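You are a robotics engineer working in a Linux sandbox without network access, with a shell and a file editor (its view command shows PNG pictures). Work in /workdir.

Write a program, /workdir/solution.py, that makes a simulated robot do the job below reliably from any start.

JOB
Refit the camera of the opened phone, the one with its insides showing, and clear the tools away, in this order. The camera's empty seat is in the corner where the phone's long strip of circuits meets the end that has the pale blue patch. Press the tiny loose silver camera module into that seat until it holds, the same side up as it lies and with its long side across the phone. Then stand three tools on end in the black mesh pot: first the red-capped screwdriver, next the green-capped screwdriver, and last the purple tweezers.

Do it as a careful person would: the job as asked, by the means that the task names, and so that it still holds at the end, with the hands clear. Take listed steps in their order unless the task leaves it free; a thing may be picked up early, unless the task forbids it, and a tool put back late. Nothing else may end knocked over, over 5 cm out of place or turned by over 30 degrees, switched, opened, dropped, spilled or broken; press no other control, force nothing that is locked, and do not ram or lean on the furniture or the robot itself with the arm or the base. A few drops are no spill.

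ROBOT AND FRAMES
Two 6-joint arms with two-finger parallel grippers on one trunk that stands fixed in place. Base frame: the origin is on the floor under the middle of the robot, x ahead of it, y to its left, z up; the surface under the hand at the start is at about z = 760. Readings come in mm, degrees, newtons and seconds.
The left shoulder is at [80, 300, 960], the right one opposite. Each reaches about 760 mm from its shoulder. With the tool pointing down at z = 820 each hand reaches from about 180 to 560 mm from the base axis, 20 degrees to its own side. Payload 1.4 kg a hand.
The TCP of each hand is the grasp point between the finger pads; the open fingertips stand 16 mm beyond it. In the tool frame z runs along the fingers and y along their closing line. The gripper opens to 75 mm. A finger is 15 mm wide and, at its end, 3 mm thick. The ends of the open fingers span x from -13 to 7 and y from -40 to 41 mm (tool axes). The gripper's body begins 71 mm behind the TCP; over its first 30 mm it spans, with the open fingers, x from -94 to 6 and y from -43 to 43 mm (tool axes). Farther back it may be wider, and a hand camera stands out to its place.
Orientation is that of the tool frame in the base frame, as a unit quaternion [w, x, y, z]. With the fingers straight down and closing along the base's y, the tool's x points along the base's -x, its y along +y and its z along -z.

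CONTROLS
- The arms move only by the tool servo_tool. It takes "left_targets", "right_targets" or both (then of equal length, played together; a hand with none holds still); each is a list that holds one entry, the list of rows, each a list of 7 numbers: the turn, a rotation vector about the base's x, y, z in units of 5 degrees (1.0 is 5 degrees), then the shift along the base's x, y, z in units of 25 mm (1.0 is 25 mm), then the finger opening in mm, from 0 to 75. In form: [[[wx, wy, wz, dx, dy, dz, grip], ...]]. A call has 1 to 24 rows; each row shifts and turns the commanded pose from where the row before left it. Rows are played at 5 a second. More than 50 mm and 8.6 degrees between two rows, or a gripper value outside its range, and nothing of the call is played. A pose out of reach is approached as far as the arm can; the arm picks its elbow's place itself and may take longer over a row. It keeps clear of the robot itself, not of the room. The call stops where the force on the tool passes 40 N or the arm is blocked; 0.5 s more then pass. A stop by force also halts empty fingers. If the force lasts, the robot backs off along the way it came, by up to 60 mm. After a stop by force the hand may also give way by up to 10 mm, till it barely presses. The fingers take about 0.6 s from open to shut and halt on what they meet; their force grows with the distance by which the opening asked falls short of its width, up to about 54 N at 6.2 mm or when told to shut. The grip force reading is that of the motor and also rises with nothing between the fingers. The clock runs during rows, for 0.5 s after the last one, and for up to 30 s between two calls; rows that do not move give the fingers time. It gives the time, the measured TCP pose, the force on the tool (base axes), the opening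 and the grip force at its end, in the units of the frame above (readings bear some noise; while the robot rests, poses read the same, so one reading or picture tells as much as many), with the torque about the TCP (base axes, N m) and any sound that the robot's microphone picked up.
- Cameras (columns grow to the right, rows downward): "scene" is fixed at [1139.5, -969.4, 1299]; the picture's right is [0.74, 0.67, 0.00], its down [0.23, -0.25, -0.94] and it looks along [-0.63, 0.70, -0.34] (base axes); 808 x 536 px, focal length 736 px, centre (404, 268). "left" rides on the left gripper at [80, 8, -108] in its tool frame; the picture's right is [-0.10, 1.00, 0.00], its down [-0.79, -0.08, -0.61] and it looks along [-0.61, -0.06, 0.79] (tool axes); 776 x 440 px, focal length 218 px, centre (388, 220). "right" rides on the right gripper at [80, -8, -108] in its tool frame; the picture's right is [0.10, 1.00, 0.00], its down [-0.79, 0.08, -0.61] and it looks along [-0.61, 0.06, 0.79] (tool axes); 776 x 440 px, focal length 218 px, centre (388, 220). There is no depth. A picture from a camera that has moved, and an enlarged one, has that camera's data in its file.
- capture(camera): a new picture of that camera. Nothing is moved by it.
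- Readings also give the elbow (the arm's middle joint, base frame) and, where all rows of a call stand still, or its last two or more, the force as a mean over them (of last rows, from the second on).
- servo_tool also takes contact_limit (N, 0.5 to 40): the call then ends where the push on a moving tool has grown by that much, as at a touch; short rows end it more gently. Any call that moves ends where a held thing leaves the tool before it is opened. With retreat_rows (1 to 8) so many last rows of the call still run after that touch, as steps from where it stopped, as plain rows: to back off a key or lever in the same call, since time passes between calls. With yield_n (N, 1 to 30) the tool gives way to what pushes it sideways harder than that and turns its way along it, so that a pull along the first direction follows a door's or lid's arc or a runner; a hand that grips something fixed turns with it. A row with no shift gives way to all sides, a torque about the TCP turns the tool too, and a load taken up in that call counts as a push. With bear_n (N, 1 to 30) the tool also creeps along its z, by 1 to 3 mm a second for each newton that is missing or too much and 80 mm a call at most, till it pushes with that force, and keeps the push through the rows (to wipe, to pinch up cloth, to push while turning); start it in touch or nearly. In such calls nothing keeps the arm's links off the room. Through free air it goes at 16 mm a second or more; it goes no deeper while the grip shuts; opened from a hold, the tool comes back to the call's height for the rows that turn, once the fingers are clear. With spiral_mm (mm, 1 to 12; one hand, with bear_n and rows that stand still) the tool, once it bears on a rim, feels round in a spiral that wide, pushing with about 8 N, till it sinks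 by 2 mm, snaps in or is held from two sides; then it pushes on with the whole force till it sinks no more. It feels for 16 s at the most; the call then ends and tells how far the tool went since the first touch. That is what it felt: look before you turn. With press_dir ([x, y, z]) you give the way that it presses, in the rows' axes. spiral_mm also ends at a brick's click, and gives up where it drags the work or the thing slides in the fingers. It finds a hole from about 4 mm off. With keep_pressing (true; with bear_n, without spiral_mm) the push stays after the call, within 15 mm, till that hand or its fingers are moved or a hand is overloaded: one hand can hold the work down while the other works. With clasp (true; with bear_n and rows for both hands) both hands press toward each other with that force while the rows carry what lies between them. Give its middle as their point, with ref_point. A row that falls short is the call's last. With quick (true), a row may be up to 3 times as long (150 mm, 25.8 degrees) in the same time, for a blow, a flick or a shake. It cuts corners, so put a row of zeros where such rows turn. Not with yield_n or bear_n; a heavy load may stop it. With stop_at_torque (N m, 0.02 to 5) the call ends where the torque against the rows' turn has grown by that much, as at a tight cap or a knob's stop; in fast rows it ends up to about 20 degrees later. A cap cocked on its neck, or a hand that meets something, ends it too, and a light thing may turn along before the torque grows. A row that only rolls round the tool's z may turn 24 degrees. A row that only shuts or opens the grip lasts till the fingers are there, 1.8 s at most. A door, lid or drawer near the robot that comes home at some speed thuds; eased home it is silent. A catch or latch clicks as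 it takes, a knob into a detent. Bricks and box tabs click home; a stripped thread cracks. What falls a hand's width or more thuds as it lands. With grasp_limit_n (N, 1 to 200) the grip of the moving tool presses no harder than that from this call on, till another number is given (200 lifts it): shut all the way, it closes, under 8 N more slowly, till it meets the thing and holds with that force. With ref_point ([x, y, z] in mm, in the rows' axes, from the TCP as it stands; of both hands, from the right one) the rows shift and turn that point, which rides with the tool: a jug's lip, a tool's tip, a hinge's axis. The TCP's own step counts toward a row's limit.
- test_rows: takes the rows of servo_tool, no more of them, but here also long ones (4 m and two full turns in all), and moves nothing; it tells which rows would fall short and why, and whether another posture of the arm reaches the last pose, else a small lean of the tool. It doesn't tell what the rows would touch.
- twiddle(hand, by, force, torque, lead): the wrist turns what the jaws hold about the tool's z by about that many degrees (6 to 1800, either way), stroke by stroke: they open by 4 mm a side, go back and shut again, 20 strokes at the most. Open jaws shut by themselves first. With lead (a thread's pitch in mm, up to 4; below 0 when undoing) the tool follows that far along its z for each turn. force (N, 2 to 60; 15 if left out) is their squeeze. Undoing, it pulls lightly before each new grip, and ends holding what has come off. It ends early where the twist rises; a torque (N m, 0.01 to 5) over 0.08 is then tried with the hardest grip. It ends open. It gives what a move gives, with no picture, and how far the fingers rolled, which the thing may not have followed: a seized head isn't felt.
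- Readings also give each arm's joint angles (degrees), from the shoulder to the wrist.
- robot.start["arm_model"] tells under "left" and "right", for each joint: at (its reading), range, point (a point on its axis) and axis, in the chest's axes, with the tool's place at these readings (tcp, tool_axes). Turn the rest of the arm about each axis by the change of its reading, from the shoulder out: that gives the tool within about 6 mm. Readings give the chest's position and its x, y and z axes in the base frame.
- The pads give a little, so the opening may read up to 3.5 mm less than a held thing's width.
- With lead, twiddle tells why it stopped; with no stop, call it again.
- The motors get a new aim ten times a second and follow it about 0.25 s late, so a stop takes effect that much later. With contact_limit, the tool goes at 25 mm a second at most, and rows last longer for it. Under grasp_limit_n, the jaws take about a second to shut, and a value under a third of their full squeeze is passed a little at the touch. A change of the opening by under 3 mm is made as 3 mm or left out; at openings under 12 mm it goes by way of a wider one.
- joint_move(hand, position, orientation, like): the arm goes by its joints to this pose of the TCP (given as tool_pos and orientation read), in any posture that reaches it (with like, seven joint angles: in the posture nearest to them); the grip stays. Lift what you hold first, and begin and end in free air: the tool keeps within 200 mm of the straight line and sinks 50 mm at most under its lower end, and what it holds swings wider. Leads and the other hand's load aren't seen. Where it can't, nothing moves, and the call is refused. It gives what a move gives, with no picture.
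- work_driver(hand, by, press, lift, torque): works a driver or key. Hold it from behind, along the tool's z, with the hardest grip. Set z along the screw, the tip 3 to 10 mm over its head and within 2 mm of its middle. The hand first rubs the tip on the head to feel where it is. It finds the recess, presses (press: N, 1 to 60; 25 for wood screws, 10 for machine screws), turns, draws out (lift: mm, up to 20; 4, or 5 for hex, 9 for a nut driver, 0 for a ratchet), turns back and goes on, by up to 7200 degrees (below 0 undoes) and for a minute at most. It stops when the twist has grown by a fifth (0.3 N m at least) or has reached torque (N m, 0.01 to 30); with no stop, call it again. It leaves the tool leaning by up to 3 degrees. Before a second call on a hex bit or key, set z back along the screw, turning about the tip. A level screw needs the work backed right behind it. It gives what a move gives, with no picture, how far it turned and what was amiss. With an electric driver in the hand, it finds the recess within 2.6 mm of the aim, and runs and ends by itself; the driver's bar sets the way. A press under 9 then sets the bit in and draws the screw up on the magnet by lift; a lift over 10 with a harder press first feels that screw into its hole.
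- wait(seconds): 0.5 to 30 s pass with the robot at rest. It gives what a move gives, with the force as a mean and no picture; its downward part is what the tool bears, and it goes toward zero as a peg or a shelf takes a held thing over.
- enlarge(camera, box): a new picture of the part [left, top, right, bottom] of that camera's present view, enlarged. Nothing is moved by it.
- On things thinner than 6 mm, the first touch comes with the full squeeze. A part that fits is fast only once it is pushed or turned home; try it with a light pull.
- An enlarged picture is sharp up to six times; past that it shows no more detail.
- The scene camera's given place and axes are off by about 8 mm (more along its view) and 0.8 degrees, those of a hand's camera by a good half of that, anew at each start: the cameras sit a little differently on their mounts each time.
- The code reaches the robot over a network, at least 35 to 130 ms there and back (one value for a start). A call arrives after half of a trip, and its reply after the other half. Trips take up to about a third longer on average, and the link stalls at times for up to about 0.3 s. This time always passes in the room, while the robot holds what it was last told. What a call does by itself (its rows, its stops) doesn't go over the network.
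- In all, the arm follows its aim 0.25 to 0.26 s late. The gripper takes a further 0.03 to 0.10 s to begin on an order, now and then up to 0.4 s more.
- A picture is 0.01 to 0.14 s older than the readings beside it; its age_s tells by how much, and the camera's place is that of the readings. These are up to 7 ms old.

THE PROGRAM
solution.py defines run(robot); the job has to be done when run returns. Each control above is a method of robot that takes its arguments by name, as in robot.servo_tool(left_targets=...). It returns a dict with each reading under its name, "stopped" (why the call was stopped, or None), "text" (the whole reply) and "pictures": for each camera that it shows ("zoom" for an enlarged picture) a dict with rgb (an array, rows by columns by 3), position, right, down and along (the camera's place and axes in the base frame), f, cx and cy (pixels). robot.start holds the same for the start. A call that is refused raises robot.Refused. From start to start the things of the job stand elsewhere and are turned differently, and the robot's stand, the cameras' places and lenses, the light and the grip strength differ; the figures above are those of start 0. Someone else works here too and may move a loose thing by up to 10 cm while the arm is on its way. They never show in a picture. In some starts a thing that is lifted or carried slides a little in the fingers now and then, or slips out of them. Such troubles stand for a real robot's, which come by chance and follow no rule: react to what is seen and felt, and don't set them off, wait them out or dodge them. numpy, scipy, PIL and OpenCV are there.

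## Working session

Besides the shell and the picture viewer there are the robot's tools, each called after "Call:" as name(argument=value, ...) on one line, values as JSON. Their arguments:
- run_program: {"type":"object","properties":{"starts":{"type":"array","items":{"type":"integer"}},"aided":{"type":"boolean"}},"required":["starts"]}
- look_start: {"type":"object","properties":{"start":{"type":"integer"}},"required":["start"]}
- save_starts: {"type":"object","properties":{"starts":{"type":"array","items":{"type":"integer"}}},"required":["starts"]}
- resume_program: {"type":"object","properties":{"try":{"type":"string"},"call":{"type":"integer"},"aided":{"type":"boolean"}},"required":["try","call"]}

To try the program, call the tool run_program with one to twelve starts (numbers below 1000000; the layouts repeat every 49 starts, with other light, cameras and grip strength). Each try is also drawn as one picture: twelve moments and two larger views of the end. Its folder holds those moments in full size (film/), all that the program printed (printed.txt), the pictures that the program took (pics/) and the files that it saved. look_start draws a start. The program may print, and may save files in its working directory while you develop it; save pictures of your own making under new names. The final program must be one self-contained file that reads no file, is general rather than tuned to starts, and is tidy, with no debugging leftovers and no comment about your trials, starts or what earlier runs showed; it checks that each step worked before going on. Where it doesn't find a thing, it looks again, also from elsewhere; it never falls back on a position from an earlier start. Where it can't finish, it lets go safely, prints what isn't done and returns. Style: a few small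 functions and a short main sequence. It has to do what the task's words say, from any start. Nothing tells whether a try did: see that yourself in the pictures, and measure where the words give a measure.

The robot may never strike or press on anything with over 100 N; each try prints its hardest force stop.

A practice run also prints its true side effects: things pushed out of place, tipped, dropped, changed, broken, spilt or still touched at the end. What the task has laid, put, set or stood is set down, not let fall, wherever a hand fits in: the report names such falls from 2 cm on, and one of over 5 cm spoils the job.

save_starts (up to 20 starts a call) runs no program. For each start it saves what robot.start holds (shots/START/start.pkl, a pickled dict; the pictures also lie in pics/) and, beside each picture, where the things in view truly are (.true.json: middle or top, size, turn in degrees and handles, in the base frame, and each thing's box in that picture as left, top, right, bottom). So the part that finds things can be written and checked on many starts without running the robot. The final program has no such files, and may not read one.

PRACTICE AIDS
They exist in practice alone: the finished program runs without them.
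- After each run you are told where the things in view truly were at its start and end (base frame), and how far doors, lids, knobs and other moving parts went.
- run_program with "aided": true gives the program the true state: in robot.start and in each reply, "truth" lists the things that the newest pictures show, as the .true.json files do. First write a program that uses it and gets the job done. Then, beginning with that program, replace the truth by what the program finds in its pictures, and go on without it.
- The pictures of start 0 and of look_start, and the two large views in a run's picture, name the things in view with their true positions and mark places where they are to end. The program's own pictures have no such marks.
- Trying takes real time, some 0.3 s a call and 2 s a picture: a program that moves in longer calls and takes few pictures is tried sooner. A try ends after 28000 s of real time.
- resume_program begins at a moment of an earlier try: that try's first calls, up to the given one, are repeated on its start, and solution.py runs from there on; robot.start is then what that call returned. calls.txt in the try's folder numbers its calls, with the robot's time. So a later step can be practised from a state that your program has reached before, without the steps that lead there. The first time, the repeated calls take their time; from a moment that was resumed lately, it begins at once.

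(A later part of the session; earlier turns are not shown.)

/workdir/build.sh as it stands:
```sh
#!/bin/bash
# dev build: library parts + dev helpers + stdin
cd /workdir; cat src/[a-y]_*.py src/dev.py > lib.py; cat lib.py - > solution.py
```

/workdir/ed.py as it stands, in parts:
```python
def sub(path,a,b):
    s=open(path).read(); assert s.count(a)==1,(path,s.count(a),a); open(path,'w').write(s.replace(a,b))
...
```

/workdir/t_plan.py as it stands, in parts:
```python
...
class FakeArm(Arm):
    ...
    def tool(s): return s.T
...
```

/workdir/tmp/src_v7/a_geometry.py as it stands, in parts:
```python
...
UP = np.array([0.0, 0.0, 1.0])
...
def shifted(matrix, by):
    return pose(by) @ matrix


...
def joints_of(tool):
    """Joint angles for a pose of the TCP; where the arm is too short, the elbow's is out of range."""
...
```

```bash
cd /workdir && cat src/e_bench.py
```

```text
# ---------------------------------------------------------------- the bench and the room on it

POT_FLOOR, POT_RIM, WALL, CLUTTER = 767.0, 858.0, 35.0, 22.0
POT_WALL = np.array([[*turn("z", angle)[:2, 0] * 39, z]
                     for angle in range(0, 360, 8) for z in np.linspace(POT_FLOOR, POT_RIM, 12)])
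OVERVIEW = [(350, -370, 935, -10, 0), (350, -160, 935, 20, 0), (430, -260, 935, 0, 10),
            (530, -370, 945, -10, 25), (530, -170, 945, 15, 25)]
# What the log of red, green and blue must exceed the mat's by, in each of two mixes, to count as a tool's colour.
COLOURS = {RED: [(1.7, -1.7, 0), (1.4, 0, -1.4)], GREEN: [(-9, 9, 0), (0, 2.5, -2.5)],
           TWEEZERS: [(3.5, -3.5, 0), (0, -4.5, 4.5)]}


@cache
def hand_faces(opening):
    return [ConvexHull(part).equations for part in hand_parts(opening)]


def gap(tool, opening, points):
    """The least distance between the hand and the points."""
    near = apply(np.linalg.inv(tool), points)
    return min((near @ faces[:, :3].T + faces[:, 3]).max(1).min() for faces in hand_faces(opening))


def clutter_in(views):
    """A map of the bench in 2 mm cells: 0 where the mat is bare, else 1."""
    seen = mosaic(views, bench_grid(2.0, 2.0))
    cues = [cue(seen, 2) for cue in (lightness, redness, warmth)]
    light, red, warm = (cue - np.nanmedian(cue[40:-40, 50:-50]) for cue in cues)
    edges = cv2.morphologyEx(np.nan_to_num(light), cv2.MORPH_GRADIENT, np.ones((3, 3))) > 0.25
    return cv2.medianBlur(np.uint8(~((np.hypot(red, warm) < 0.11) & (light < 0.55)) | edges), 5)


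def tools_in(views, pot):
    """The tools whose colour all views show at one spot about the pot's rim, each with that spot."""
    spots = np.array([level_grid([*pot[:2, 3], z], 54, 2.0) for z in range(848, 892, 2)])
    seen = np.log(np.array([[view.sample(layer) for layer in spots] for view in views]) + 12.0)
    seen -= np.nanmedian(np.log(mosaic(views, bench_grid(2.0, 8.0)) + 12.0), axis=(0, 1))
    shown, found = np.isfinite(seen[..., 0]).sum(0), {}
    for thing, mixes in COLOURS.items():
        coloured = maximum_filter((seen @ np.transpose(mixes)).min(-1) > 1, (1, 3, 3, 3)).sum(0)
        there = spots[(coloured >= 2) & (coloured > 0.7 * shown)]
        log("   in pot", thing.name, len(there), there.mean(0) if len(there) else "")  #D
        if len(there) > 50:
            found[thing] = np.median(there, axis=0)
    return found


class Bench:
    """What the latest pictures tell of the bench, and ways of the hand over it."""

    def __init__(self, arm):
        self.arm, self.views, self.heights, self.pot, self.standing = arm, [], None, None, {}
        self.pot_foot, self.level, self.hold, self.taken_at = None, POT_RIM + 15, None, None
        self.chance = np.random.default_rng(0)

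    def look_over(self):
        """Take new pictures of the whole bench, each time from slightly different places."""
        self.views, scene = [], None
        for x, y, z, yaw, pitch in OVERVIEW[::self.chance.choice([1, -1])]:
            dx, dy, spin = self.chance.uniform(-20, 20, 3)
            self.travel(self.raised(pose([x + dx, y + dy, z], pointing(yaw + spin, pitch))))
            self.views.append(self.arm.look())
            scene = scene or SceneView(self.arm)
        dump(self.views, "over")  #D
        self.heights, self.pot = np.float32(CLUTTER * clutter_in(self.views)), self.find(POT)
        self.standing, self.pot_foot = tools_in(self.views, self.pot), self.foot_of_pot(scene, 8.0)
        log("foot seen", np.isfinite(self.pot_foot).mean())  #D

    def find(self, thing):
        place, score = locate(self.views, thing)
        log("find", thing.name, fmt(place), score)  #D
        if score < thing.least:
            raise Failed(f"the {thing.name} is not to be seen")
        return place

    def foot_of_pot(self, scene, margin):
        """The warmth of colour that the fixed camera shows where the pot was found."""
        dump([scene], "scene")  #D
        return cv2.GaussianBlur(warmth(scene.sample(level_grid(self.pot[:3, 3], 66, 2.0), margin), 2), (9, 9), 2)

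    def pot_moved(self):
        """Whether the blue mat now shows where the pot stood."""
        bared = (self.pot_foot - self.foot_of_pot(SceneView(self.arm), 0.0) > 0.1).sum()
        log("pot bared", bared)  #D
        return bared > 350

    def check_pot(self):
        if self.pot_moved():
            raise Failed("the pot has been moved")

    def mark(self, thing, place):
        """Put the relief of a thing that was found on the map of heights."""
        x, y, _ = np.moveaxis(apply(np.linalg.inv(place), bench_grid(2.0, 2.0)), -1, 0)
        unmarked = self.heights % CLUTTER == 0
        for x0, x1, y0, y1, height in thing.relief:
            self.heights[unmarked & (x0 < x) & (x < x1) & (y0 < y) & (y < y1)] = height

    def height_at(self, points, within=0):
        """How high things may stand over the mat at these points, or within that distance of them."""
        heights = cv2.dilate(self.heights, cv2.getStructuringElement(cv2.MORPH_ELLIPSE, (within + 1, within + 1)))
        cells = np.round((points[..., :2] - bench_grid(2.0, 2.0)[0, 0, :2]) / 2).astype(int)
        cells = cells.clip(0, np.array(heights.shape) - 1)
        return heights[cells[..., 0], cells[..., 1]]

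    def room(self, tool, opening):
        """How far the hand stays from the pot, the wall and the low things on the bench; negative out of reach."""
        if not self.arm.reaches(tool, 8.0):
            return -99.0
        bulk = apply(tool, np.vstack(hand_parts(opening)[2:]))
        to_pot = gap(tool, opening, POT_WALL + [*self.pot[:2, 3], 0])
        return min(to_pot, bulk[:, 2].min() - TABLE - 16, WALL - bulk[:, 1].max())

    def load(self):
        """Points of the held thing's underside, in the tool frame."""
        underside = level_grid(-self.hold.thing.height * UP, np.subtract(self.hold.thing.half, 4), 8.0)
        return apply(np.linalg.inv(self.hold.tool), underside.reshape(-1, 3))

    def raised(self, tool, level=None):
        """The pose lifted until the hand and its load are over that level, and drawn in as far as the arm needs."""
        points = np.vstack(hand_parts(0) + ([self.load()] if self.arm.holding() else []))
        tool = shifted(tool, UP * max(0.0, (level or self.level) - apply(tool, points)[:, 2].min()))
        outward = turn("z", bearing_of(tool))[:, 0]
        drawn_in = (shifted(tool, by * outward) for by in sorted(range(-120, 120, 5), key=abs))
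        return next((drawn for drawn in drawn_in if self.arm.reaches(drawn)), tool)

    def travel(self, goal):
        """Up, across and down, high over all things."""
        for stop in (self.raised(self.arm.tool()), self.raised(goal), goal):
            self.arm.settle(stop, 7.0, 3)

    def routes(self, start, goal):
        """Curved ways between two poses; first those that are short and lead most over bare mat."""
        share = np.linspace(0, 1, 25)[:, None]
        bends = self.chance.normal(0, 1, (2, 1500, 1, 3)) * np.linspace(0, 110, 1500)[:, None, None] * [1, 1, 0]
        bends = 3 * share * (1 - share) * bends
        curves = (1 - share) * (start[:3, 3] + bends[0]) + share * (goal[:3, 3] + bends[1])
        lengths = np.linalg.norm(np.diff(curves, axis=1), axis=2)
        costs = (lengths * (1 + 3 * np.sqrt(self.height_at(curves[:, 1:], 10)))).sum(1)
        spin = spin_between(start, goal)
        for curve in curves[np.argsort(costs)[np.unique(np.geomspace(1, 700, 30).astype(int)) - 1]]:
            for turned in np.clip([1.3 * share, 3 * share, 3 * share - 2], 0, 1)[..., 0]:
                yield [pose(spot, turn("z", (part - 1) * spin) @ goal[:3, :3]) for spot, part in zip(curve, turned)]

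    def lifts_for(self, route):
        """How far each pose of the route must rise for the hand and its load to clear all things; may be infinite."""
        load = self.load()
        swept = np.array([apply(tool, load) for tool in route])
        if np.linalg.norm(swept[..., :2] - self.pot[:2, 3], axis=-1).min() < 44:
            return np.full(len(route), np.inf)
        lifts = (TABLE + self.height_at(swept, 10) + 3 - swept[..., 2]).max(1).clip(0)
        for index, tool in enumerate(route):
            lifts[index] = next((lift for lift in np.arange(lifts[index], 60, 12)
                                 if self.room(shifted(tool, lift * UP), round(self.arm.opening)) > 5), np.inf)
            if np.isinf(lifts[index]):
                break
        return maximum_filter(lifts, 5)

    def carry(self, goal):
        """Bring the load over the goal as close to the bench as the things on it allow, so that it can't fall far."""
        up, over = (self.raised(tool, TABLE + 15) for tool in (self.arm.tool(), goal))
        least, best = np.inf, None
        for rank, route in enumerate(self.routes(up, over)):
            if rank < least and rank + (lifts := self.lifts_for(route)).sum() / 2 < least:
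                least, best = rank + lifts.sum() / 2, [shifted(tool, lift * UP) for tool, lift in zip(route, lifts)]
        if best is None:
            log("carry high")  #D
            return self.travel(self.raised(goal))
        log("carry", least, fmt(goal), "lifts", np.array([b[2, 3] - up[2, 3] for b in best[::2]]).round())  #D
        self.arm.settle(best[0], 1.5, 4)
        self.arm.move(*best[2::2])


# ---------------------------------------------------------------- planning

# A way to take a thing from above: the pose of the tool in the thing's frame, with the fingertips on the bench.
Grip = namedtuple("Grip", "thing tool along pitch width opening cost")
# From a grip to where the camera sees that spot in front of the fingertips: from above, and from close beside it.
STAND_OFF, BESIDE = pose([-4, 0, -30]), pose([-12, 0, -4])


def grips_of(thing, flat=True):
    """All ways to take the thing; a module that doesn't lie flat on the mat is also taken off its middle."""
    if thing is MODULE:
        holds = [(along, spin, 16 if spin % 180 else 10)
                 for along in ((0,) if flat else (0, -6, 6)) for spin in (0, 90, 180, 270)]
    else:
        holds = [(along, spin, 15 if thing is TWEEZERS else 9.5) for along in (-30, -5, 22) for spin in (0, 180)]
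    pitches = (-20, -10) * (thing is MODULE) + (0, 10, 20, 30, 36, 42)
    grips = []
    for (along, spin, width), pitch in product(holds, pitches):
        tips = turn("z", spin % 180) @ [along, 0, (1.0 if pitch else 0.0) - thing.height]
        tool = pose(tips, pointing(spin, pitch)) @ pose([-min(6, pitch / 5), 0, -16])
        cost = abs(pitch) / 4 + (0 if flat else abs(along) / 2 + (16 - width))
        grips.append(Grip(thing, tool, along, pitch, width, round(width + (12 if flat else 8)), cost))
    return grips


def hand_cost(bench, place, grip, way_in=STAND_OFF):
    """How awkward it is to hold the thing at that place; infinite where the hand can't be."""
    tool = place @ grip.tool
    room = bench.room(tool, grip.opening)
    if room < 6 or bench.room(tool @ way_in, grip.opening) < 7:
        return np.inf
    to_tools = min([gap(tool, grip.opening, [top]) for top in bench.standing.values()], default=99.0)
    return max(0.0, 20 - room) + max(0.0, 20 - to_tools) + max(0.0, tool[1, 3] - 100 * tool[1, 0] + 20) / 10


def grip_cost(bench, place, grip):
    """The cost of taking the thing there, which grows where the fingers may land on something beside it."""
    fingers = [(x, side * (grip.opening / 2 + y), 16) for x in range(-12, 8, 3) for y in (0, 3, 6) for side in (-1, 1)]
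    ledges = bench.height_at(apply(place @ grip.tool, fingers)) - (place[2, 3] - TABLE - grip.thing.height)
    return hand_cost(bench, place, grip) + grip.cost + 40 * np.clip(ledges / 2 - 0.5, 0, 1).mean()


def cheapest(bench, choices):
    """The choice of (cost, ...) that costs least, with a little chance in it so that a second try differs."""
    possible = [choice for choice in choices if np.isfinite(choice[0])]
    return min(possible, key=lambda choice: choice[0] + bench.chance.uniform(0, 2), default=None)


def bare_spots(bench, thing, place):
    """(cost, pose) in which the thing could lie clear of all else: first those near it and far from the mat's edge."""
    around = level_grid([0, 0, 0], (thing.half[0] + 25, 45), 5.0).reshape(-1, 3)
    under = (np.abs(around[:, :2]) < (thing.half[0] + 8, 18)).all(1)
    edge = bench_grid(2.0, 2.0)[np.argmax((bench.heights[:, 70:-70] > 0).mean(1) < 0.6), 0, 0]
    spots = [pose([x, y, TABLE + thing.height], turn("z", yaw) @ place[:3, :3])
             for x, y, yaw in product(range(280, 621, 15), range(-420, -79, 15), range(0, 360, 20))]
    costs = [np.linalg.norm(spot[:3] - place[:3], axis=0) @ [1, 0, 0, 0.05] + max(0.0, edge + 110 - spot[0, 3]) / 5
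             for spot in spots]
    for index in np.argsort(costs):
        heights = bench.height_at(apply(spots[index], around))
        if heights[under].max() <= 1:
            yield costs[index] + 40 * heights.clip(0, 1).mean(), spots[index]


def turning_cost(grip, place, goal):
    """The cost of the hand's turn on a low carry, during which its body sweeps far over the bench."""
    return (spin_between(place @ grip.tool, goal @ grip.tool) / 45) ** 2 if grip.thing is MODULE else 0.0


def plan_laying(bench, place, first, onward):
    """One of the first (cost, grip), and a bare spot near the place that suits one of the onward (grip, goal)."""
    thing, choices = onward[0][0].thing, []
    for far, spot in bare_spots(bench, thing, place):
        later = far + min(hand_cost(bench, spot, grip) + grip.cost + turning_cost(grip, spot, goal)
                          for grip, goal in onward)
        if np.isfinite(later):
            choice = cheapest(bench, [(cost + hand_cost(bench, spot, grip) + later, grip, spot)
                                      for cost, grip in first])
            choices += [choice] if choice else []
        if len(choices) == 60:
            break
    if not choices:
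        raise Failed(f"the hand has no room to move the {thing.name}")
    return cheapest(bench, choices)[1:]


def endings(bench, thing, place, goals):
    """(cost, grip, goal) for each grip in which the hand fits at one of the goals (cost, pose), the best first."""
    way_in, most_pitch = (BESIDE, 10) if thing is MODULE else (STAND_OFF, 20)
    ends = [cheapest(bench, [(cost + hand_cost(bench, goal, grip, way_in) + turning_cost(grip, place, goal), grip, goal)
                             for cost, goal in goals]) for grip in grips_of(thing) if grip.pitch <= most_pitch]
    if not any(ends):
        raise Failed(f"the hand can't bring the {thing.name} to its place")
    return sorted(filter(None, ends), key=lambda end: end[0] + end[1].cost)


def plan(bench, thing, place, goals, flat):
    """A grip, one of the goals and True; or, where the grip has to change on the way, a grip, a spot and False."""
    ends = endings(bench, thing, place, goals)
    # A hand that is pitched backward runs out of reach in a wide turn.
    direct = cheapest(bench, [(cost + grip_cost(bench, place, grip), grip, goal) for cost, grip, goal in ends
                              if grip.pitch >= 0 or turning_cost(grip, place, goal) < 7])
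    if direct and flat:
        return *direct[1:], True
    first = [(cost + bench.chance.uniform(0, 2 if flat else 8), grip) for grip in grips_of(thing, flat)
             if np.isfinite(cost := grip_cost(bench, place, grip))]
    first.sort(key=lambda choice: choice[0])
    log("plan", thing.name, "first", [(round(c), g.along, g.width) for c, g in first[:8]])  #D
    return *plan_laying(bench, place, first[:30], [end[1:] for end in ends[:4]]), False
```

```bash
cd /workdir && cat src/f_job.py src/dev.py
```

```text
# ---------------------------------------------------------------- taking and laying

def sight(arm, thing, place, hand):
    """The thing's exact pose, seen from just above `hand`, a pose in its frame."""
    arm.settle(place @ hand @ STAND_OFF, 3.0, 4)
    if thing is MODULE:
        return confirm(arm.look(place[:3, 3], 5), LENSES, place, 0.6)
    return confirm(arm.look(place[:3, 3], 1.4), thing, place, 0.45)


def pick(bench, place, grip):
    """Shut the fingers on the thing with their tips on the bench."""
    arm, thing, small = bench.arm, grip.thing, grip.thing is MODULE
    arm.set_grip(grip.opening)
    bench.travel(bench.raised(place @ grip.tool @ STAND_OFF))
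    bench.check_pot()
    with suppress(Unseen if small else ()):
        place = sight(arm, thing, place, grip.tool)
    higher = arm.touch(place @ grip.tool)[2]
    if higher > 10:
        raise Failed(f"a finger landed on something beside the {thing.name}")
    bench.hold, bench.taken_at = grip._replace(tool=shifted(grip.tool, higher * UP)), place
    t0 = arm.tool()  #D
    arm.nudge(5 * UP)
    arm.set_grip(0, grasp_limit_n=5 if small else 40)
    log("shut", arm.tool()[:3, 3] - t0[:3, 3], arm.opening)  #D
    if not arm.holding() or arm.opening > grip.width + 3:
        let_go(arm, 12, 25)
        raise Failed(f"the fingers missed the {thing.name}")
    bench.check_pot()


def let_go(arm, by, back):
    """Open the fingers a little and draw them back along their length."""
    arm.set_grip(arm.opening + by)
    arm.settle(arm.tool() @ pose([0, 0, -back]), 4.0, 4)


def lay(bench, spot):
    """Set what the hand holds down on the bench."""
    tool = spot @ bench.hold.tool
    bench.carry(tool)
    bench.arm.touch(tool)
    let_go(bench.arm, 10, 25)


def put_down(bench):
    """Lay what the hand still holds on a bare spot near where it was taken, or else back in its place."""
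    if bench.pot_moved():
        bench.look_over()
    spot = bench.taken_at
    with suppress(Failed):
        _, spot = plan_laying(bench, spot, [(0, bench.hold)], [(grip, spot) for grip in grips_of(bench.hold.thing)])
    lay(bench, spot)


def take(bench, thing, place, goals, flat=True):
    """Take the thing for one of the goals and return that goal; None if it was only laid ready for a better grip."""
    bench.mark(thing, place)
    grip, goal, direct = plan(bench, thing, place, goals, flat)
    log("grip", fmt(grip.tool), grip[2:-1], "goal", fmt(goal), direct)  #D
    pick(bench, place, grip)
    return goal if direct else lay(bench, goal)


# ---------------------------------------------------------------- the camera module

def find_module(bench, phone):
    """The module, and whether it lies flat on the bare mat; elsewhere it is sought by closer looks."""
    module, score = locate(bench.views, MODULE)
    log("find module", fmt(module), score)  #D
    if score > MODULE.least and bench.height_at(module[:3, 3], 8) % CLUTTER == 0:
        return module, True
    for spot in (phone @ SEAT_IN_PHONE, bench.arm.stopped_at, module, phone, bench.taken_at):
        if spot is not None:
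            centre = np.r_[spot[:2, 3], TABLE + 5]
            bench.travel(bench.raised(pose(centre, pointing(bearing_of(spot) + bench.chance.uniform(-60, 60)))))
            view = bench.arm.look(centre, 3)
            dump([view], "seek")  #D
            found, score = locate([view], LENSES, centre, 70)
            log("seek module", fmt(found), score)  #D
            if score > LENSES.least:
                ground = (bench.height_at(level_grid(found[:3, 3], (7, 4), 1.0, yaw_of(found))) % CLUTTER).mean()
                return locate([view], LENSES, np.r_[found[:2, 3], TABLE + ground + MODULE.height], 6)[0], False
    raise Failed("the camera module is not to be seen")


def lies_in(module, seat):
    off = np.linalg.inv(seat) @ module
    log("module in seat", fmt(off))  #D
    return np.linalg.norm(off[:2, 3]) < 3.5 and abs(off[1, 0]) < 0.3


def module_in(arm, seat):
    """Where the module lies; it has to be in the seat."""
    module = confirm(arm.look(seat[:3, 3], 5), LENSES, shifted(seat, MODULE.height * UP), 0.6)
    if not lies_in(module, seat):
        raise Failed("the camera module has missed its seat")
    return module


def drop_in_seat(bench, goal):
    """Line the module up with the seat, both seen in one picture, let it go just over it and return the seat."""
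    arm, over_seat = bench.arm, UP * (goal[2, 3] - TABLE - SEAT.height)
    beside = bench.raised(goal @ bench.hold.tool @ BESIDE, TABLE + 15)
    bench.carry(beside)
    arm.settle(beside, 2.5, 4)
    view = arm.look(goal[:3, 3], 4)
    seat = confirm(view, SEAT, shifted(goal, -over_seat), 0.6, 6.0)
    module = confirm(view, LENSES, arm.tool() @ np.linalg.inv(bench.hold.tool), 0.6)
    tool = shifted(seat, over_seat) @ np.linalg.inv(module) @ arm.tool()
    arm.settle(shifted(tool, 6 * UP), 1.5, 4)
    arm.settle(tool, 0.5, 20)
    log("drop miss", (arm.tool() - tool)[:3, 3], "dir", tool[:2, 0])  #D
    let_go(arm, 6, 36)
    return seat


def press(bench, module, seat):
    """Press the module home with the shut fingertips, whose narrow side must face the phone's end wall."""
    arm = bench.arm
    choice = cheapest(bench, [(hand_cost(bench, module, grip._replace(opening=0)) + abs(grip.pitch), grip)
                              for grip in grips_of(MODULE) if grip.width == 10])
    if not choice:
        raise Failed("the hand has no room to press the module")
    hand = shifted(choice[1].tool, MODULE.height * UP)
    log("press", fmt(module @ hand), choice[1].pitch)  #D
    arm.set_grip(0)
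    bench.travel(module @ hand @ STAND_OFF)
    if np.linalg.norm(arm.touch(sight(arm, MODULE, module, hand) @ hand)[:2]) > 3.5:
        raise Failed("the fingertips came down beside the camera module")
    for force in (10, 18, 30):
        arm.bear(force, 10)
        if "snap" in arm.heard and force > 10:
            break
    arm.bear(1, 12)
    snapped, to_middle = "snap" in arm.heard, (seat - module)[:2, 3]
    if not snapped:
        arm.bear(1, 10, wipe=1.5 * to_middle / np.linalg.norm(to_middle))
    arm.settle(module @ hand @ STAND_OFF, 4.0, 5)
    if not snapped:
        raise Failed("the camera module has not snapped in")
    confirm(arm.look(module[:3, 3], 5), LENSES, module, 0.6)


def refit_camera(bench):
    """True once the module has snapped into its seat; False if it was only laid ready for a better grip."""
    bench.look_over()
    phone = bench.find(PHONE)
    bench.mark(PHONE, phone)
    (module, flat), seat = find_module(bench, phone), phone @ SEAT_IN_PHONE
    if not lies_in(module, seat):
        goal = take(bench, MODULE, module, [(0, seat @ pose(9 * UP, turn("z", spin))) for spin in (0, 180)], flat)
        if goal is None:
            return False
        module = module_in(bench.arm, drop_in_seat(bench, goal))
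    press(bench, module, seat)
    return True


# ---------------------------------------------------------------- the tools

def places_in_pot(bench, lean):
    """(cost, pose) of a tool just over the pot's floor, tip down, leaning away from the hand and best to that side."""
    return [(abs(side - lean) / 5 + (height + inward) / 3,
             pose([*bench.pot[:2, 3], POT_FLOOR + height], turn("z", bearing_of(bench.pot) + side + 180))
             @ pose([inward, 0, 0], turn("y", 90 - tilt)) @ pose([-63, 0, 0]))
            for side, tilt, height, inward in product(range(-40, 41, 20), (16, 20, 26), (8, 14), (8, 15))]


def lower_into_pot(bench, goal):
    """Let the held tool down into the pot, a little to the side where it catches on something, and let go."""
    arm, tool = bench.arm, goal @ bench.hold.tool
    bench.travel(bench.raised(tool))
    arm.settle(bench.raised(tool), 3.0, 3)
    bench.check_pot()
    bench.level = POT_FLOOR + 145
    for aside in (0, 6, -6):
        with suppress(Stopped):
            for height in (25, 0):
                arm.settle(shifted(tool, height * UP + aside * tool[:3, 1]), 2.5, 2, contact_limit=10)
                log("lowered", height, arm.tool()[:3, 3] - tool[:3, 3], arm.opening, odd(arm.reply))  #D
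        log("inserted", aside, arm.tool()[:3, 3] - tool[:3, 3], arm.opening, odd(arm.reply))  #D
        if not arm.holding():
            raise Failed("the tool has slipped from the fingers")
        bench.check_pot()
        if arm.tool()[2, 3] < tool[2, 3] + 8:
            return let_go(arm, 14, 35)
    raise Failed("the tool does not go into the pot")


def stand_in_pot(bench, thing, lean):
    """True once the tool is seen standing in the pot; until then, bring it one move nearer to that."""
    bench.look_over()
    if thing in bench.standing:
        return True
    goal = take(bench, thing, bench.find(thing), places_in_pot(bench, lean))
    if goal is not None:
        lower_into_pot(bench, goal)
    return False


# ---------------------------------------------------------------- the job

def learn_arm(bench):
    views = survey(bench.arm)
    calibrate(bench.arm, views)
    dump(views, "survey")  #D
    return True


def withdraw(bench):
    bench.travel(bench.raised(pose([380, -300, 950], pointing())))
    return True


def keep_trying(bench, step, *details):
    """Repeat the step, each time with an empty hand, until it reports that it is done."""
    for _ in range(14):
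        try:
            if bench.arm.holding():
                put_down(bench)
            if step(bench, *details):
                return True
        except (Failed, bench.arm.robot.Refused) as trouble:
            print(f"Trying again: {trouble}")
            log("TROUBLE", trouble, odd(bench.arm.reply), fmt(bench.arm.tool()), bench.arm.opening)  #D
    return False


def run(robot):
    bench = Bench(Arm(robot))
    start_log(bench.arm)  #D
    todo = [("calibrate the arm", learn_arm),
            ("refit the camera", refit_camera),
            ("stand the red-capped screwdriver in the pot", stand_in_pot, RED, 40),
            ("stand the green-capped screwdriver in the pot", stand_in_pot, GREEN, -40),
            ("stand the purple tweezers in the pot", stand_in_pot, TWEEZERS, 0)]
    while todo and keep_trying(bench, *todo[0][1:]):
        todo.pop(0)
    keep_trying(bench, withdraw)
    print("Not done: " + "; ".join(step[0] for step in todo) if todo else "The job is done.")
# ---- dev helpers
import pickle,sys,time
np.set_printoptions(precision=2,suppress=True,linewidth=200)
def dump_views(name,views,**k):
    pickle.dump(dict(views=[dict(rgb=v.rgb,joints=v.joints,opening=v.opening,lens=v.lens) for v in views],errors=views[0].arm.errors,stand=views[0].arm.stand,**k),open(name,'wb'))
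def load_views(name):
    D=pickle.load(open(name,'rb')); arm=Arm.__new__(Arm); arm.errors=D['errors']; arm.stand=D.get('stand',np.eye(4)); V=[]
    for d in D['views']:
        v=View.__new__(View); v.__dict__.update(d); v.arm=arm; V.append(v)
    return arm,V,D
def resumed(robot,name):
    a0,V,D=load_views(name); arm=Arm(robot); arm.errors,arm.stand=a0.errors,a0.stand; arm.grip=0.; arm.look()
    for v in V: v.arm=arm
    return arm,V
def fmt(T): 
    R=T[:3,:3]; return '%s yaw %.1f'%(T[:3,3],yaw_of(T))
KNOWN=('clock','left_','right_tool_pos','right_orientation','right_wrist_force','right_mean force','right_torque','right_gripper','right_joint angles','right_elbow','right joints allow','chest ','truth')
def odd(reply): return [l[:200] for l in reply['text'].split('\n') if not l.startswith(KNOWN)]
LOG=[None,0,None]
def log(*a):
    if LOG[0]:
        print('%.0f'%LOG[2].clock,*[round(x,2) if isinstance(x,float) else x for x in a],file=LOG[0],flush=True)
def dump(views,tag):
    if LOG[0]: LOG[1]+=1; dump_views('v%03d_%s.pkl'%(LOG[1],tag),views); log('dump',LOG[1],tag)
def start_log(arm): LOG[0]=open('log.txt','w'); LOG[2]=arm
```

```bash
cd /workdir && cat ed.py t_plan.py t_mod.py t_back.py && python - <<'EOF'
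from ed import *
sub(F,'''    bench.hold, bench.taken_at = grip._replace(tool=shifted(grip.tool, higher * UP)), place''','''    bench.hold, bench.taken_at = grip._replace(tool=shifted(grip.tool, max(higher, 0) * UP)), place''')
sub(E,'''    return max(0.0, 20 - room) + max(0.0, 20 - to_tools) + max(0.0, tool[1, 3] - 100 * tool[1, 0] + 20) / 10''','''    stretch, toward_wall = (40 - joints_of(tool)[2]) / 1.5, (tool[1, 3] - 100 * tool[1, 0] + 20) / 10
    return np.clip([20 - room, 20 - to_tools, stretch, toward_wall], 0, None).sum()''')
EOF
./build.sh </dev/null; (time python t_plan.py "range(49)") 2>&1 | tail -70
```

```text
def sub(path,a,b):
    s=open(path).read(); assert s.count(a)==1,(path,s.count(a),a); open(path,'w').write(s.replace(a,b))
def between(path,a,b,new):
    s=open(path).read(); i=s.index(a); j=s.index(b,i) if b else len(s); open(path,'w').write(s[:i]+new+s[j:])
A,B,C,D,E,F='src/a_geometry.py','src/b_arm.py','src/c_calibrate.py','src/d_find.py','src/e_bench.py','src/f_job.py'
from lib import *
import lib
from tools_truth import truth
arm,V,D=load_views('tmp/cal0.pkl'); arm.errors=arm.errors*0; arm.stand=np.eye(4); arm.grip=0; arm.opening=5
G=bench_grid(2.0,2.0)
def boxmask(c,yaw,hx,hy):
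    l=apply(np.linalg.inv(pose([*c[:2],762],turn('z',yaw))),G); return (np.abs(l[...,0])<hx)&(np.abs(l[...,1])<hy)
def scene(s):
    T=truth(s); m=T['camera module']['centre']; dx,dy=m[0]-440,m[1]+170
    P={PHONE:pose([*T['opened phone']['centre'][:2],763],turn('z',T['opened phone']['yaw'])),MODULE:pose([*m[:2],763],turn('z',8)),
       RED:pose([382+dx,-267+dy,767],turn('z',-173)),GREEN:pose([386+dx,-310+dy,767],turn('z',-173)),
       TWEEZERS:pose([*T['purple tweezers']['centre'][:2],765],turn('z',T['purple tweezers']['yaw'])),POT:pose([*T['pen pot']['centre'][:2],766])}
    fixed=(G[...,0]<243+dx)|(G[...,0]>700+dx)|boxmask([461+dx,-494+dy],-3,120,82)|boxmask([530+dx,-368+dy],0,55,55)|boxmask([443+dx,-325+dy],26,58,8)|boxmask([363+dx,-310+dy],42,45,10)|boxmask([410+dx,30+dy],0,80,80)
    return P,fixed
def clutter(P,fixed,gone=()):
    c=fixed.copy()
    for t,p in P.items():
        if t not in gone: c|=boxmask(p[:3,3],yaw_of(p),*{PHONE:(80,40),MODULE:(10,7),POT:(42,42)}.get(t,(65,9)))
    return np.uint8(c)
class FakeArm(Arm):
    def __init__(s): s.errors=arm.errors; s.stand=np.eye(4); s.grip=0; s.opening=12; s.T=None; s.path=[]
    def tool(s): return s.T
    def settle(s,t,*a,**k): s.T=t; s.path.append(t)
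    def move(s,*t,**k): s.T=t[-1]; s.path+=t
def test(s,P,fixed,things,draw=None):
    a=FakeArm(); b=Bench(a); b.pot=P[POT]; o=[]; gone=[]; im=None
    for th,lean in things:
        place=P[th]; r=''; t0=time.time()
        seat=P[PHONE]@SEAT_IN_PHONE
        goals=[(0,seat@pose(9*UP,turn('z',sp))) for sp in (0,180)] if th is MODULE else places_in_pot(b,lean)
        try:
            for k in range(3):
                b.heights=np.float32(CLUTTER*clutter({**P,th:place},fixed,gone))
                if th is MODULE:
                    b.mark(PHONE,P[PHONE])
                    if b.height_at(place[:3,3],8)%CLUTTER: r+='NOTFLAT'
                b.mark(th,place)
                if im is None: im=cv2.resize(np.uint8(np.sqrt(b.heights)*40),None,fx=2,fy=2,interpolation=0)
                g,goal,direct=plan(b,th,place,goals,True); b.hold=g
                r+='%s(a%d w%d p%d c%d)'%('D' if direct else 'R',g.along,g.width,g.pitch,grip_cost(b,place,g))
                if not direct or th is MODULE:
                    t1=time.time(); a.T=place@g.tool; a.path=[]; t=goal@g.tool
                    b.carry(b.raised(t@pose([-12,0,-4]),TABLE+15) if direct else t)
                    pts=np.array([(p@np.linalg.inv(g.tool))[:3,3] for p in a.path]); r+='L%d/%d/%d/%d'%(pts[0,2]-th.height-760,pts[:,2].mean()-th.height-760,pts[:,2].max()-th.height-760,pts[-1,2]-th.height-760)+'s%.0f'%spin_between(place@g.tool,t)
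                    if th is MODULE: cv2.polylines(im,[np.int32(pts[:,1::-1]-G[0,0,1::-1])],False,255,2)
                if direct:
                    if th is not MODULE:
                        u=b.raised(goal@g.tool); d=np.linalg.norm((u-goal@g.tool)[:2,3]); b.level=912
                        if d>1 or not a.reaches(u): r+=' DRAWN%d'%d
                    break
                place=goal
        except Failed as e: r+='FAIL '+str(e)
        o.append(r+(' %ds'%(time.time()-t0) if time.time()-t0>15 else '')); gone.append(th)
    cv2.imwrite('tmp/route%02d.png'%s,im[30:500,170:560][::-1,::-1])
    print(s,' | '.join(o),flush=True)
if __name__=='__main__':
    for s in eval(sys.argv[1]):
        P,fixed=scene(s); test(s,P,fixed,[(MODULE,0),(RED,40),(GREEN,-40),(TWEEZERS,0)])
from t_plan import *
for s in eval(sys.argv[1]):
    P,fixed=scene(s); test(s,P,fixed,eval(sys.argv[2]))
from lib import *
import glob
Ts=[Thing("b",3,h,c,[(-8,8,-5,5,0.3,(170,170,175))],180) for h,c in (((10,7),(lightness,warmth)),((10,7),(lightness,)),((11,8),(lightness,warmth)))]
for f in sorted(glob.glob('runs/032_start294/v*seek.pkl'))[:10]+sorted(glob.glob('runs/026_start238/v*seek.pkl'))[:10]+sorted(glob.glob('runs/02[23]*/v*seek.pkl'))[::9][:14]:
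    arm,V,D=load_views(f); v=V[0]; c=v.camera(); ray=c[:3,:3]@np.linalg.inv(v.lens)@[388,220,1]; centre=c[:3,3]+ray*(765-c[2,3])/ray[2]
    o=[locate(V,t,centre,70) for t in Ts+[LENSES]]
    print(f[5:23],centre[:2].round(),' | '.join('%s %.2f'%(p[:2,3].round(),s) for p,s in o))
0 D(a0 w16 p0 c13)L15/15/15/15s-134 | R(a22 w9 p0 c0)L25/21/25/15s100D(a-30 w9 p0 c0) | D(a-30 w9 p0 c6) | D(a-30 w15 p0 c7)
1 D(a0 w16 p-10 c15)L15/15/15/15s-53 | R(a22 w9 p0 c0)L25/25/25/25s0D(a-30 w9 p0 c3) | D(a-30 w9 p0 c10) | R(a22 w15 p36 c17)L25/21/25/15s-100D(a-30 w15 p0 c0)
2 R(a0 w16 p-20 c15)L15/15/15/15s0D(a0 w16 p0 c0)L15/15/15/15s-60 | R(a22 w9 p0 c0)L25/25/25/25s0D(a-30 w9 p0 c2) | D(a-30 w9 p0 c0) | R(a22 w15 p36 c9)L25/25/25/25s60D(a-30 w15 p0 c0)
3 R(a0 w10 p36 c16)L15/15/15/15s-80D(a0 w10 p0 c0)L15/16/25/25s3 | D(a-30 w9 p10 c2) | D(a-30 w9 p10 c3) | R(a22 w15 p36 c12)L25/18/25/15s-100D(a-30 w15 p0 c0)
4 D(a0 w16 p-20 c11)L15/15/15/15s-64 | R(a22 w9 p0 c0)L25/16/25/15s40D(a-30 w9 p0 c0) | D(a-30 w9 p0 c4) | D(a-30 w15 p0 c8)
5 D(a0 w16 p-20 c6)L15/15/15/15s-11 | D(a-30 w9 p10 c8) | D(a-30 w9 p0 c0) | R(a22 w15 p36 c9)L25/18/25/15s60D(a-30 w15 p0 c0)
6 D(a0 w16 p-10 c2)L15/15/15/15s-1 | D(a-30 w9 p10 c2) | D(a-30 w9 p0 c0) | R(a-30 w15 p36 c22)L152/152/152/152s80D(a-30 w15 p0 c0)
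7 D(a0 w16 p0 c1)L15/15/15/15s38 | D(a-30 w9 p10 c7) | D(a-30 w9 p0 c4) | D(a-30 w15 p0 c0)
8 D(a0 w16 p0 c0)L15/15/15/15s4 | D(a-30 w9 p0 c0) | D(a-30 w9 p0 c0) | R(a22 w15 p30 c8)L25/18/25/15s60D(a-30 w15 p0 c0)
9 D(a0 w16 p0 c5)L15/15/15/15s-44 | D(a-30 w9 p0 c0) | D(a-30 w9 p0 c0) | R(a22 w15 p10 c6)L25/18/25/15s60D(a-30 w15 p0 c0)
10 R(a0 w16 p-20 c14)L15/15/15/15s40D(a0 w10 p0 c1)L15/15/15/15s-43 | R(a22 w9 p0 c0)L25/18/25/15s0D(a-30 w9 p10 c2) | D(a-30 w9 p0 c0) | D(a-30 w15 p0 c7)
11 D(a0 w16 p-10 c2)L15/15/15/15s-98 | D(a-30 w9 p10 c5) | D(a-30 w9 p0 c0) | D(a-30 w15 p0 c14)
12 R(a0 w10 p36 c19)L15/15/15/15s-0D(a0 w16 p0 c0)L15/15/15/15s12 | D(a-30 w9 p10 c13) | D(a-30 w9 p0 c0) | R(a22 w15 p30 c8)L25/18/25/15s60D(a-30 w15 p0 c0)
13 D(a0 w16 p0 c0)L15/15/15/15s-99 | D(a-30 w9 p10 c3) | D(a-30 w9 p0 c0) | D(a-30 w15 p0 c0)
14 D(a0 w16 p-10 c14)L15/15/15/15s-14 | D(a-30 w9 p10 c13) | D(a-30 w9 p0 c0) | R(a22 w15 p36 c9)L25/20/25/15s60D(a-30 w15 p0 c0)
15 D(a0 w16 p0 c0)L15/20/39/39s83 | D(a-30 w9 p10 c2) | D(a-30 w9 p0 c0) | R(a22 w15 p36 c11)L25/20/25/15s60D(a-30 w15 p0 c0)
16 D(a0 w16 p-10 c4)L15/15/15/15s2 | D(a-30 w9 p0 c0) | D(a-30 w9 p0 c0) | R(a22 w15 p0 c4)L25/19/25/15s-120D(a-30 w15 p0 c0)
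17 D(a0 w16 p0 c12)L15/17/25/25s-1 | D(a-30 w9 p0 c0) | D(a-30 w9 p0 c0) | R(a22 w15 p10 c6)L25/21/37/15s60D(a-30 w15 p0 c0)
18 D(a0 w16 p0 c12)L15/15/15/15s-84 | D(a-30 w9 p10 c2) | D(a-30 w9 p0 c0) | R(a22 w15 p30 c8)L25/21/25/25s60D(a-30 w15 p0 c0)
19 R(a0 w10 p36 c10)L15/15/15/15s-80D(a0 w10 p0 c0)L15/15/15/15s-27 | D(a-30 w9 p0 c9) | D(a-30 w9 p0 c0) | R(a22 w15 p30 c8)L25/18/25/15s40D(a-30 w15 p0 c0)
20 D(a0 w16 p0 c0)L15/15/15/15s-99 | D(a-30 w9 p10 c14) | D(a-30 w9 p10 c13) | D(a-30 w15 p0 c6)
21 R(a0 w16 p-20 c9)L15/15/15/15s-20D(a0 w10 p0 c0)L27/18/27/15s9 | D(a-30 w9 p0 c0) | D(a-30 w9 p0 c0) | R(a-30 w15 p20 c5)L15/15/15/15s-80D(a-30 w15 p0 c0)
22 R(a0 w10 p36 c18)L15/15/15/15s-80D(a0 w10 p0 c0)L15/15/15/15s-14 | D(a-30 w9 p0 c0) | D(a-30 w9 p0 c0) | R(a22 w15 p10 c6)L25/24/25/15s80D(a-30 w15 p0 c0)
23 D(a0 w16 p0 c10)L15/15/15/15s-181 | R(a22 w9 p0 c0)L25/25/25/25s0D(a-30 w9 p0 c1) | D(a-30 w9 p0 c7) | R(a22 w15 p36 c19)L25/25/25/25s20D(a-30 w15 p0 c0)
24 D(a0 w16 p0 c0)L15/15/15/15s-17 | D(a-30 w9 p0 c1) | D(a-30 w9 p0 c0) | R(a22 w15 p30 c8)L25/17/25/15s-120D(a-30 w15 p0 c0)
25 D(a0 w16 p0 c2)L15/15/15/15s-4 | D(a-30 w9 p0 c0) | D(a-30 w9 p0 c0) | R(a22 w15 p10 c6)L25/18/25/15s80D(a-30 w15 p0 c0)
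26 D(a0 w16 p0 c0)L15/15/15/15s-24 | D(a-30 w9 p0 c0) | D(a-30 w9 p0 c0) | R(a22 w15 p10 c6)L25/18/25/15s60D(a-30 w15 p0 c0)
27 D(a0 w16 p-20 c6)L15/15/15/15s63 | D(a-30 w9 p0 c0) | D(a-30 w9 p0 c0) | R(a22 w15 p30 c8)L25/21/25/15s60D(a-30 w15 p0 c0)
28 R(a0 w16 p-20 c7)L15/15/15/15s40D(a0 w10 p0 c0)L15/15/15/15s44 | D(a-30 w9 p10 c14) | D(a-30 w9 p0 c0) | D(a-30 w15 p0 c0)
29 D(a0 w16 p-20 c8)L15/15/15/15s52 | D(a-30 w9 p0 c0) | D(a-30 w9 p0 c0) | R(a22 w15 p10 c6)L25/17/25/15s-100D(a-30 w15 p0 c1)
30 D(a0 w16 p-10 c13)L15/15/15/15s-68 | D(a-30 w9 p10 c14) | D(a-30 w9 p0 c0) | R(a22 w15 p36 c9)L25/24/25/15s60D(a-30 w15 p0 c0)
31 D(a0 w16 p-20 c16)L15/16/25/25s65 | R(a22 w9 p0 c0)L25/24/25/15s0D(a-30 w9 p0 c0) | D(a-30 w9 p0 c0) | R(a22 w15 p36 c9)L25/25/25/25s-80D(a-30 w15 p0 c0)
32 R(a0 w10 p36 c20)L15/15/15/15s-80D(a0 w10 p0 c0)L15/15/15/15s-12 | D(a-30 w9 p10 c12) | D(a-30 w9 p0 c0) | R(a22 w15 p30 c8)L25/22/25/15s60D(a-30 w15 p0 c0)
33 D(a0 w16 p-20 c14)L15/15/15/15s-102 | R(a22 w9 p0 c0)L25/23/25/15s-20D(a-30 w9 p0 c0) | D(a-30 w9 p0 c0) | R(a22 w15 p36 c11)L25/24/25/15s20D(a-30 w15 p0 c0)
34 D(a0 w16 p0 c1)L15/15/15/15s-90 | D(a-30 w9 p10 c13) | D(a-30 w9 p10 c7) | R(a22 w15 p42 c21)L152/152/152/152s40D(a-30 w15 p0 c0)
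35 D(a0 w16 p10 c14)L15/15/15/15s-78 | D(a-30 w9 p0 c5) | D(a-30 w9 p0 c0) | R(a22 w15 p30 c8)L25/18/25/15s60D(a-30 w15 p0 c0)
36 D(a0 w16 p-10 c12)L15/15/15/15s59 | D(a-30 w9 p0 c0) | D(a-30 w9 p0 c0) | R(a-30 w15 p30 c7)L25/25/25/25s40D(a-30 w15 p0 c0)
37 R(a0 w16 p-20 c13)L15/15/15/15s20D(a0 w16 p0 c0)L15/15/15/15s-38 | R(a22 w9 p0 c0)L25/25/25/25s0D(a-30 w9 p0 c1) | D(a-30 w9 p0 c0) | R(a22 w15 p36 c9)L152/152/152/152s40D(a-30 w15 p0 c0)
38 D(a0 w16 p0 c0)L15/15/15/15s73 | D(a-30 w9 p0 c0) | D(a-30 w9 p0 c0) | R(a22 w15 p10 c6)L25/20/25/15s-120D(a-30 w15 p0 c0)
39 R(a0 w16 p-20 c14)L15/15/15/15s40D(a0 w10 p0 c1)L15/15/15/15s43 | R(a22 w9 p0 c0)L25/25/25/25s0D(a-30 w9 p0 c1) | D(a-30 w9 p0 c3) | R(a22 w15 p36 c13)L25/25/25/25s20D(a-30 w15 p0 c0)
40 D(a0 w16 p0 c0)L15/15/15/15s-69 | D(a-30 w9 p10 c4) | D(a-30 w9 p0 c1) | D(a-30 w15 p0 c2)
41 D(a0 w16 p-10 c16)L15/15/15/15s8 | D(a-30 w9 p10 c12) | D(a-30 w9 p0 c5) | R(a22 w15 p36 c20)L152/152/152/152s40D(a-30 w15 p0 c0)
42 D(a0 w16 p10 c2)L15/17/25/25s-10 | D(a-30 w9 p10 c2) | D(a-30 w9 p0 c0) | R(a22 w15 p36 c9)L25/19/25/15s40D(a-30 w15 p0 c0)
43 D(a0 w16 p-10 c3)L15/15/15/15s-17 | D(a-30 w9 p10 c4) | D(a-30 w9 p0 c0) | R(a22 w15 p36 c9)L25/18/25/15s60D(a-30 w15 p0 c0)
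44 R(a0 w10 p36 c22)L15/15/15/15s80D(a0 w10 p0 c0)L15/15/15/15s1 | R(a22 w9 p0 c0)L25/16/25/15s-40D(a-30 w9 p0 c0) | D(a-30 w9 p0 c0) | R(a22 w15 p30 c8)L25/19/25/15s-100D(a-30 w15 p0 c0)
45 D(a0 w16 p0 c8)L15/15/15/15s75 | D(a-30 w9 p10 c2) | D(a-30 w9 p0 c0) | R(a22 w15 p30 c8)L25/18/25/15s-100D(a-30 w15 p0 c0)
46 D(a0 w16 p-20 c18)L15/15/15/15s-1 | D(a-30 w9 p0 c5) | D(a-30 w9 p0 c0) | R(a22 w15 p0 c4)L49/31/61/15s60D(a-30 w15 p0 c0)
47 D(a0 w16 p10 c8)L15/15/15/15s79 | D(a-30 w9 p0 c0) | D(a-30 w9 p0 c0) | D(a-30 w15 p0 c0)
48 D(a0 w16 p0 c1)L15/15/15/15s57 | D(a-30 w9 p0 c2) | D(a-30 w9 p0 c0) | D(a-30 w15 p0 c0)

real	4m11.333s
user	4m7.543s
sys	0m1.782s
```

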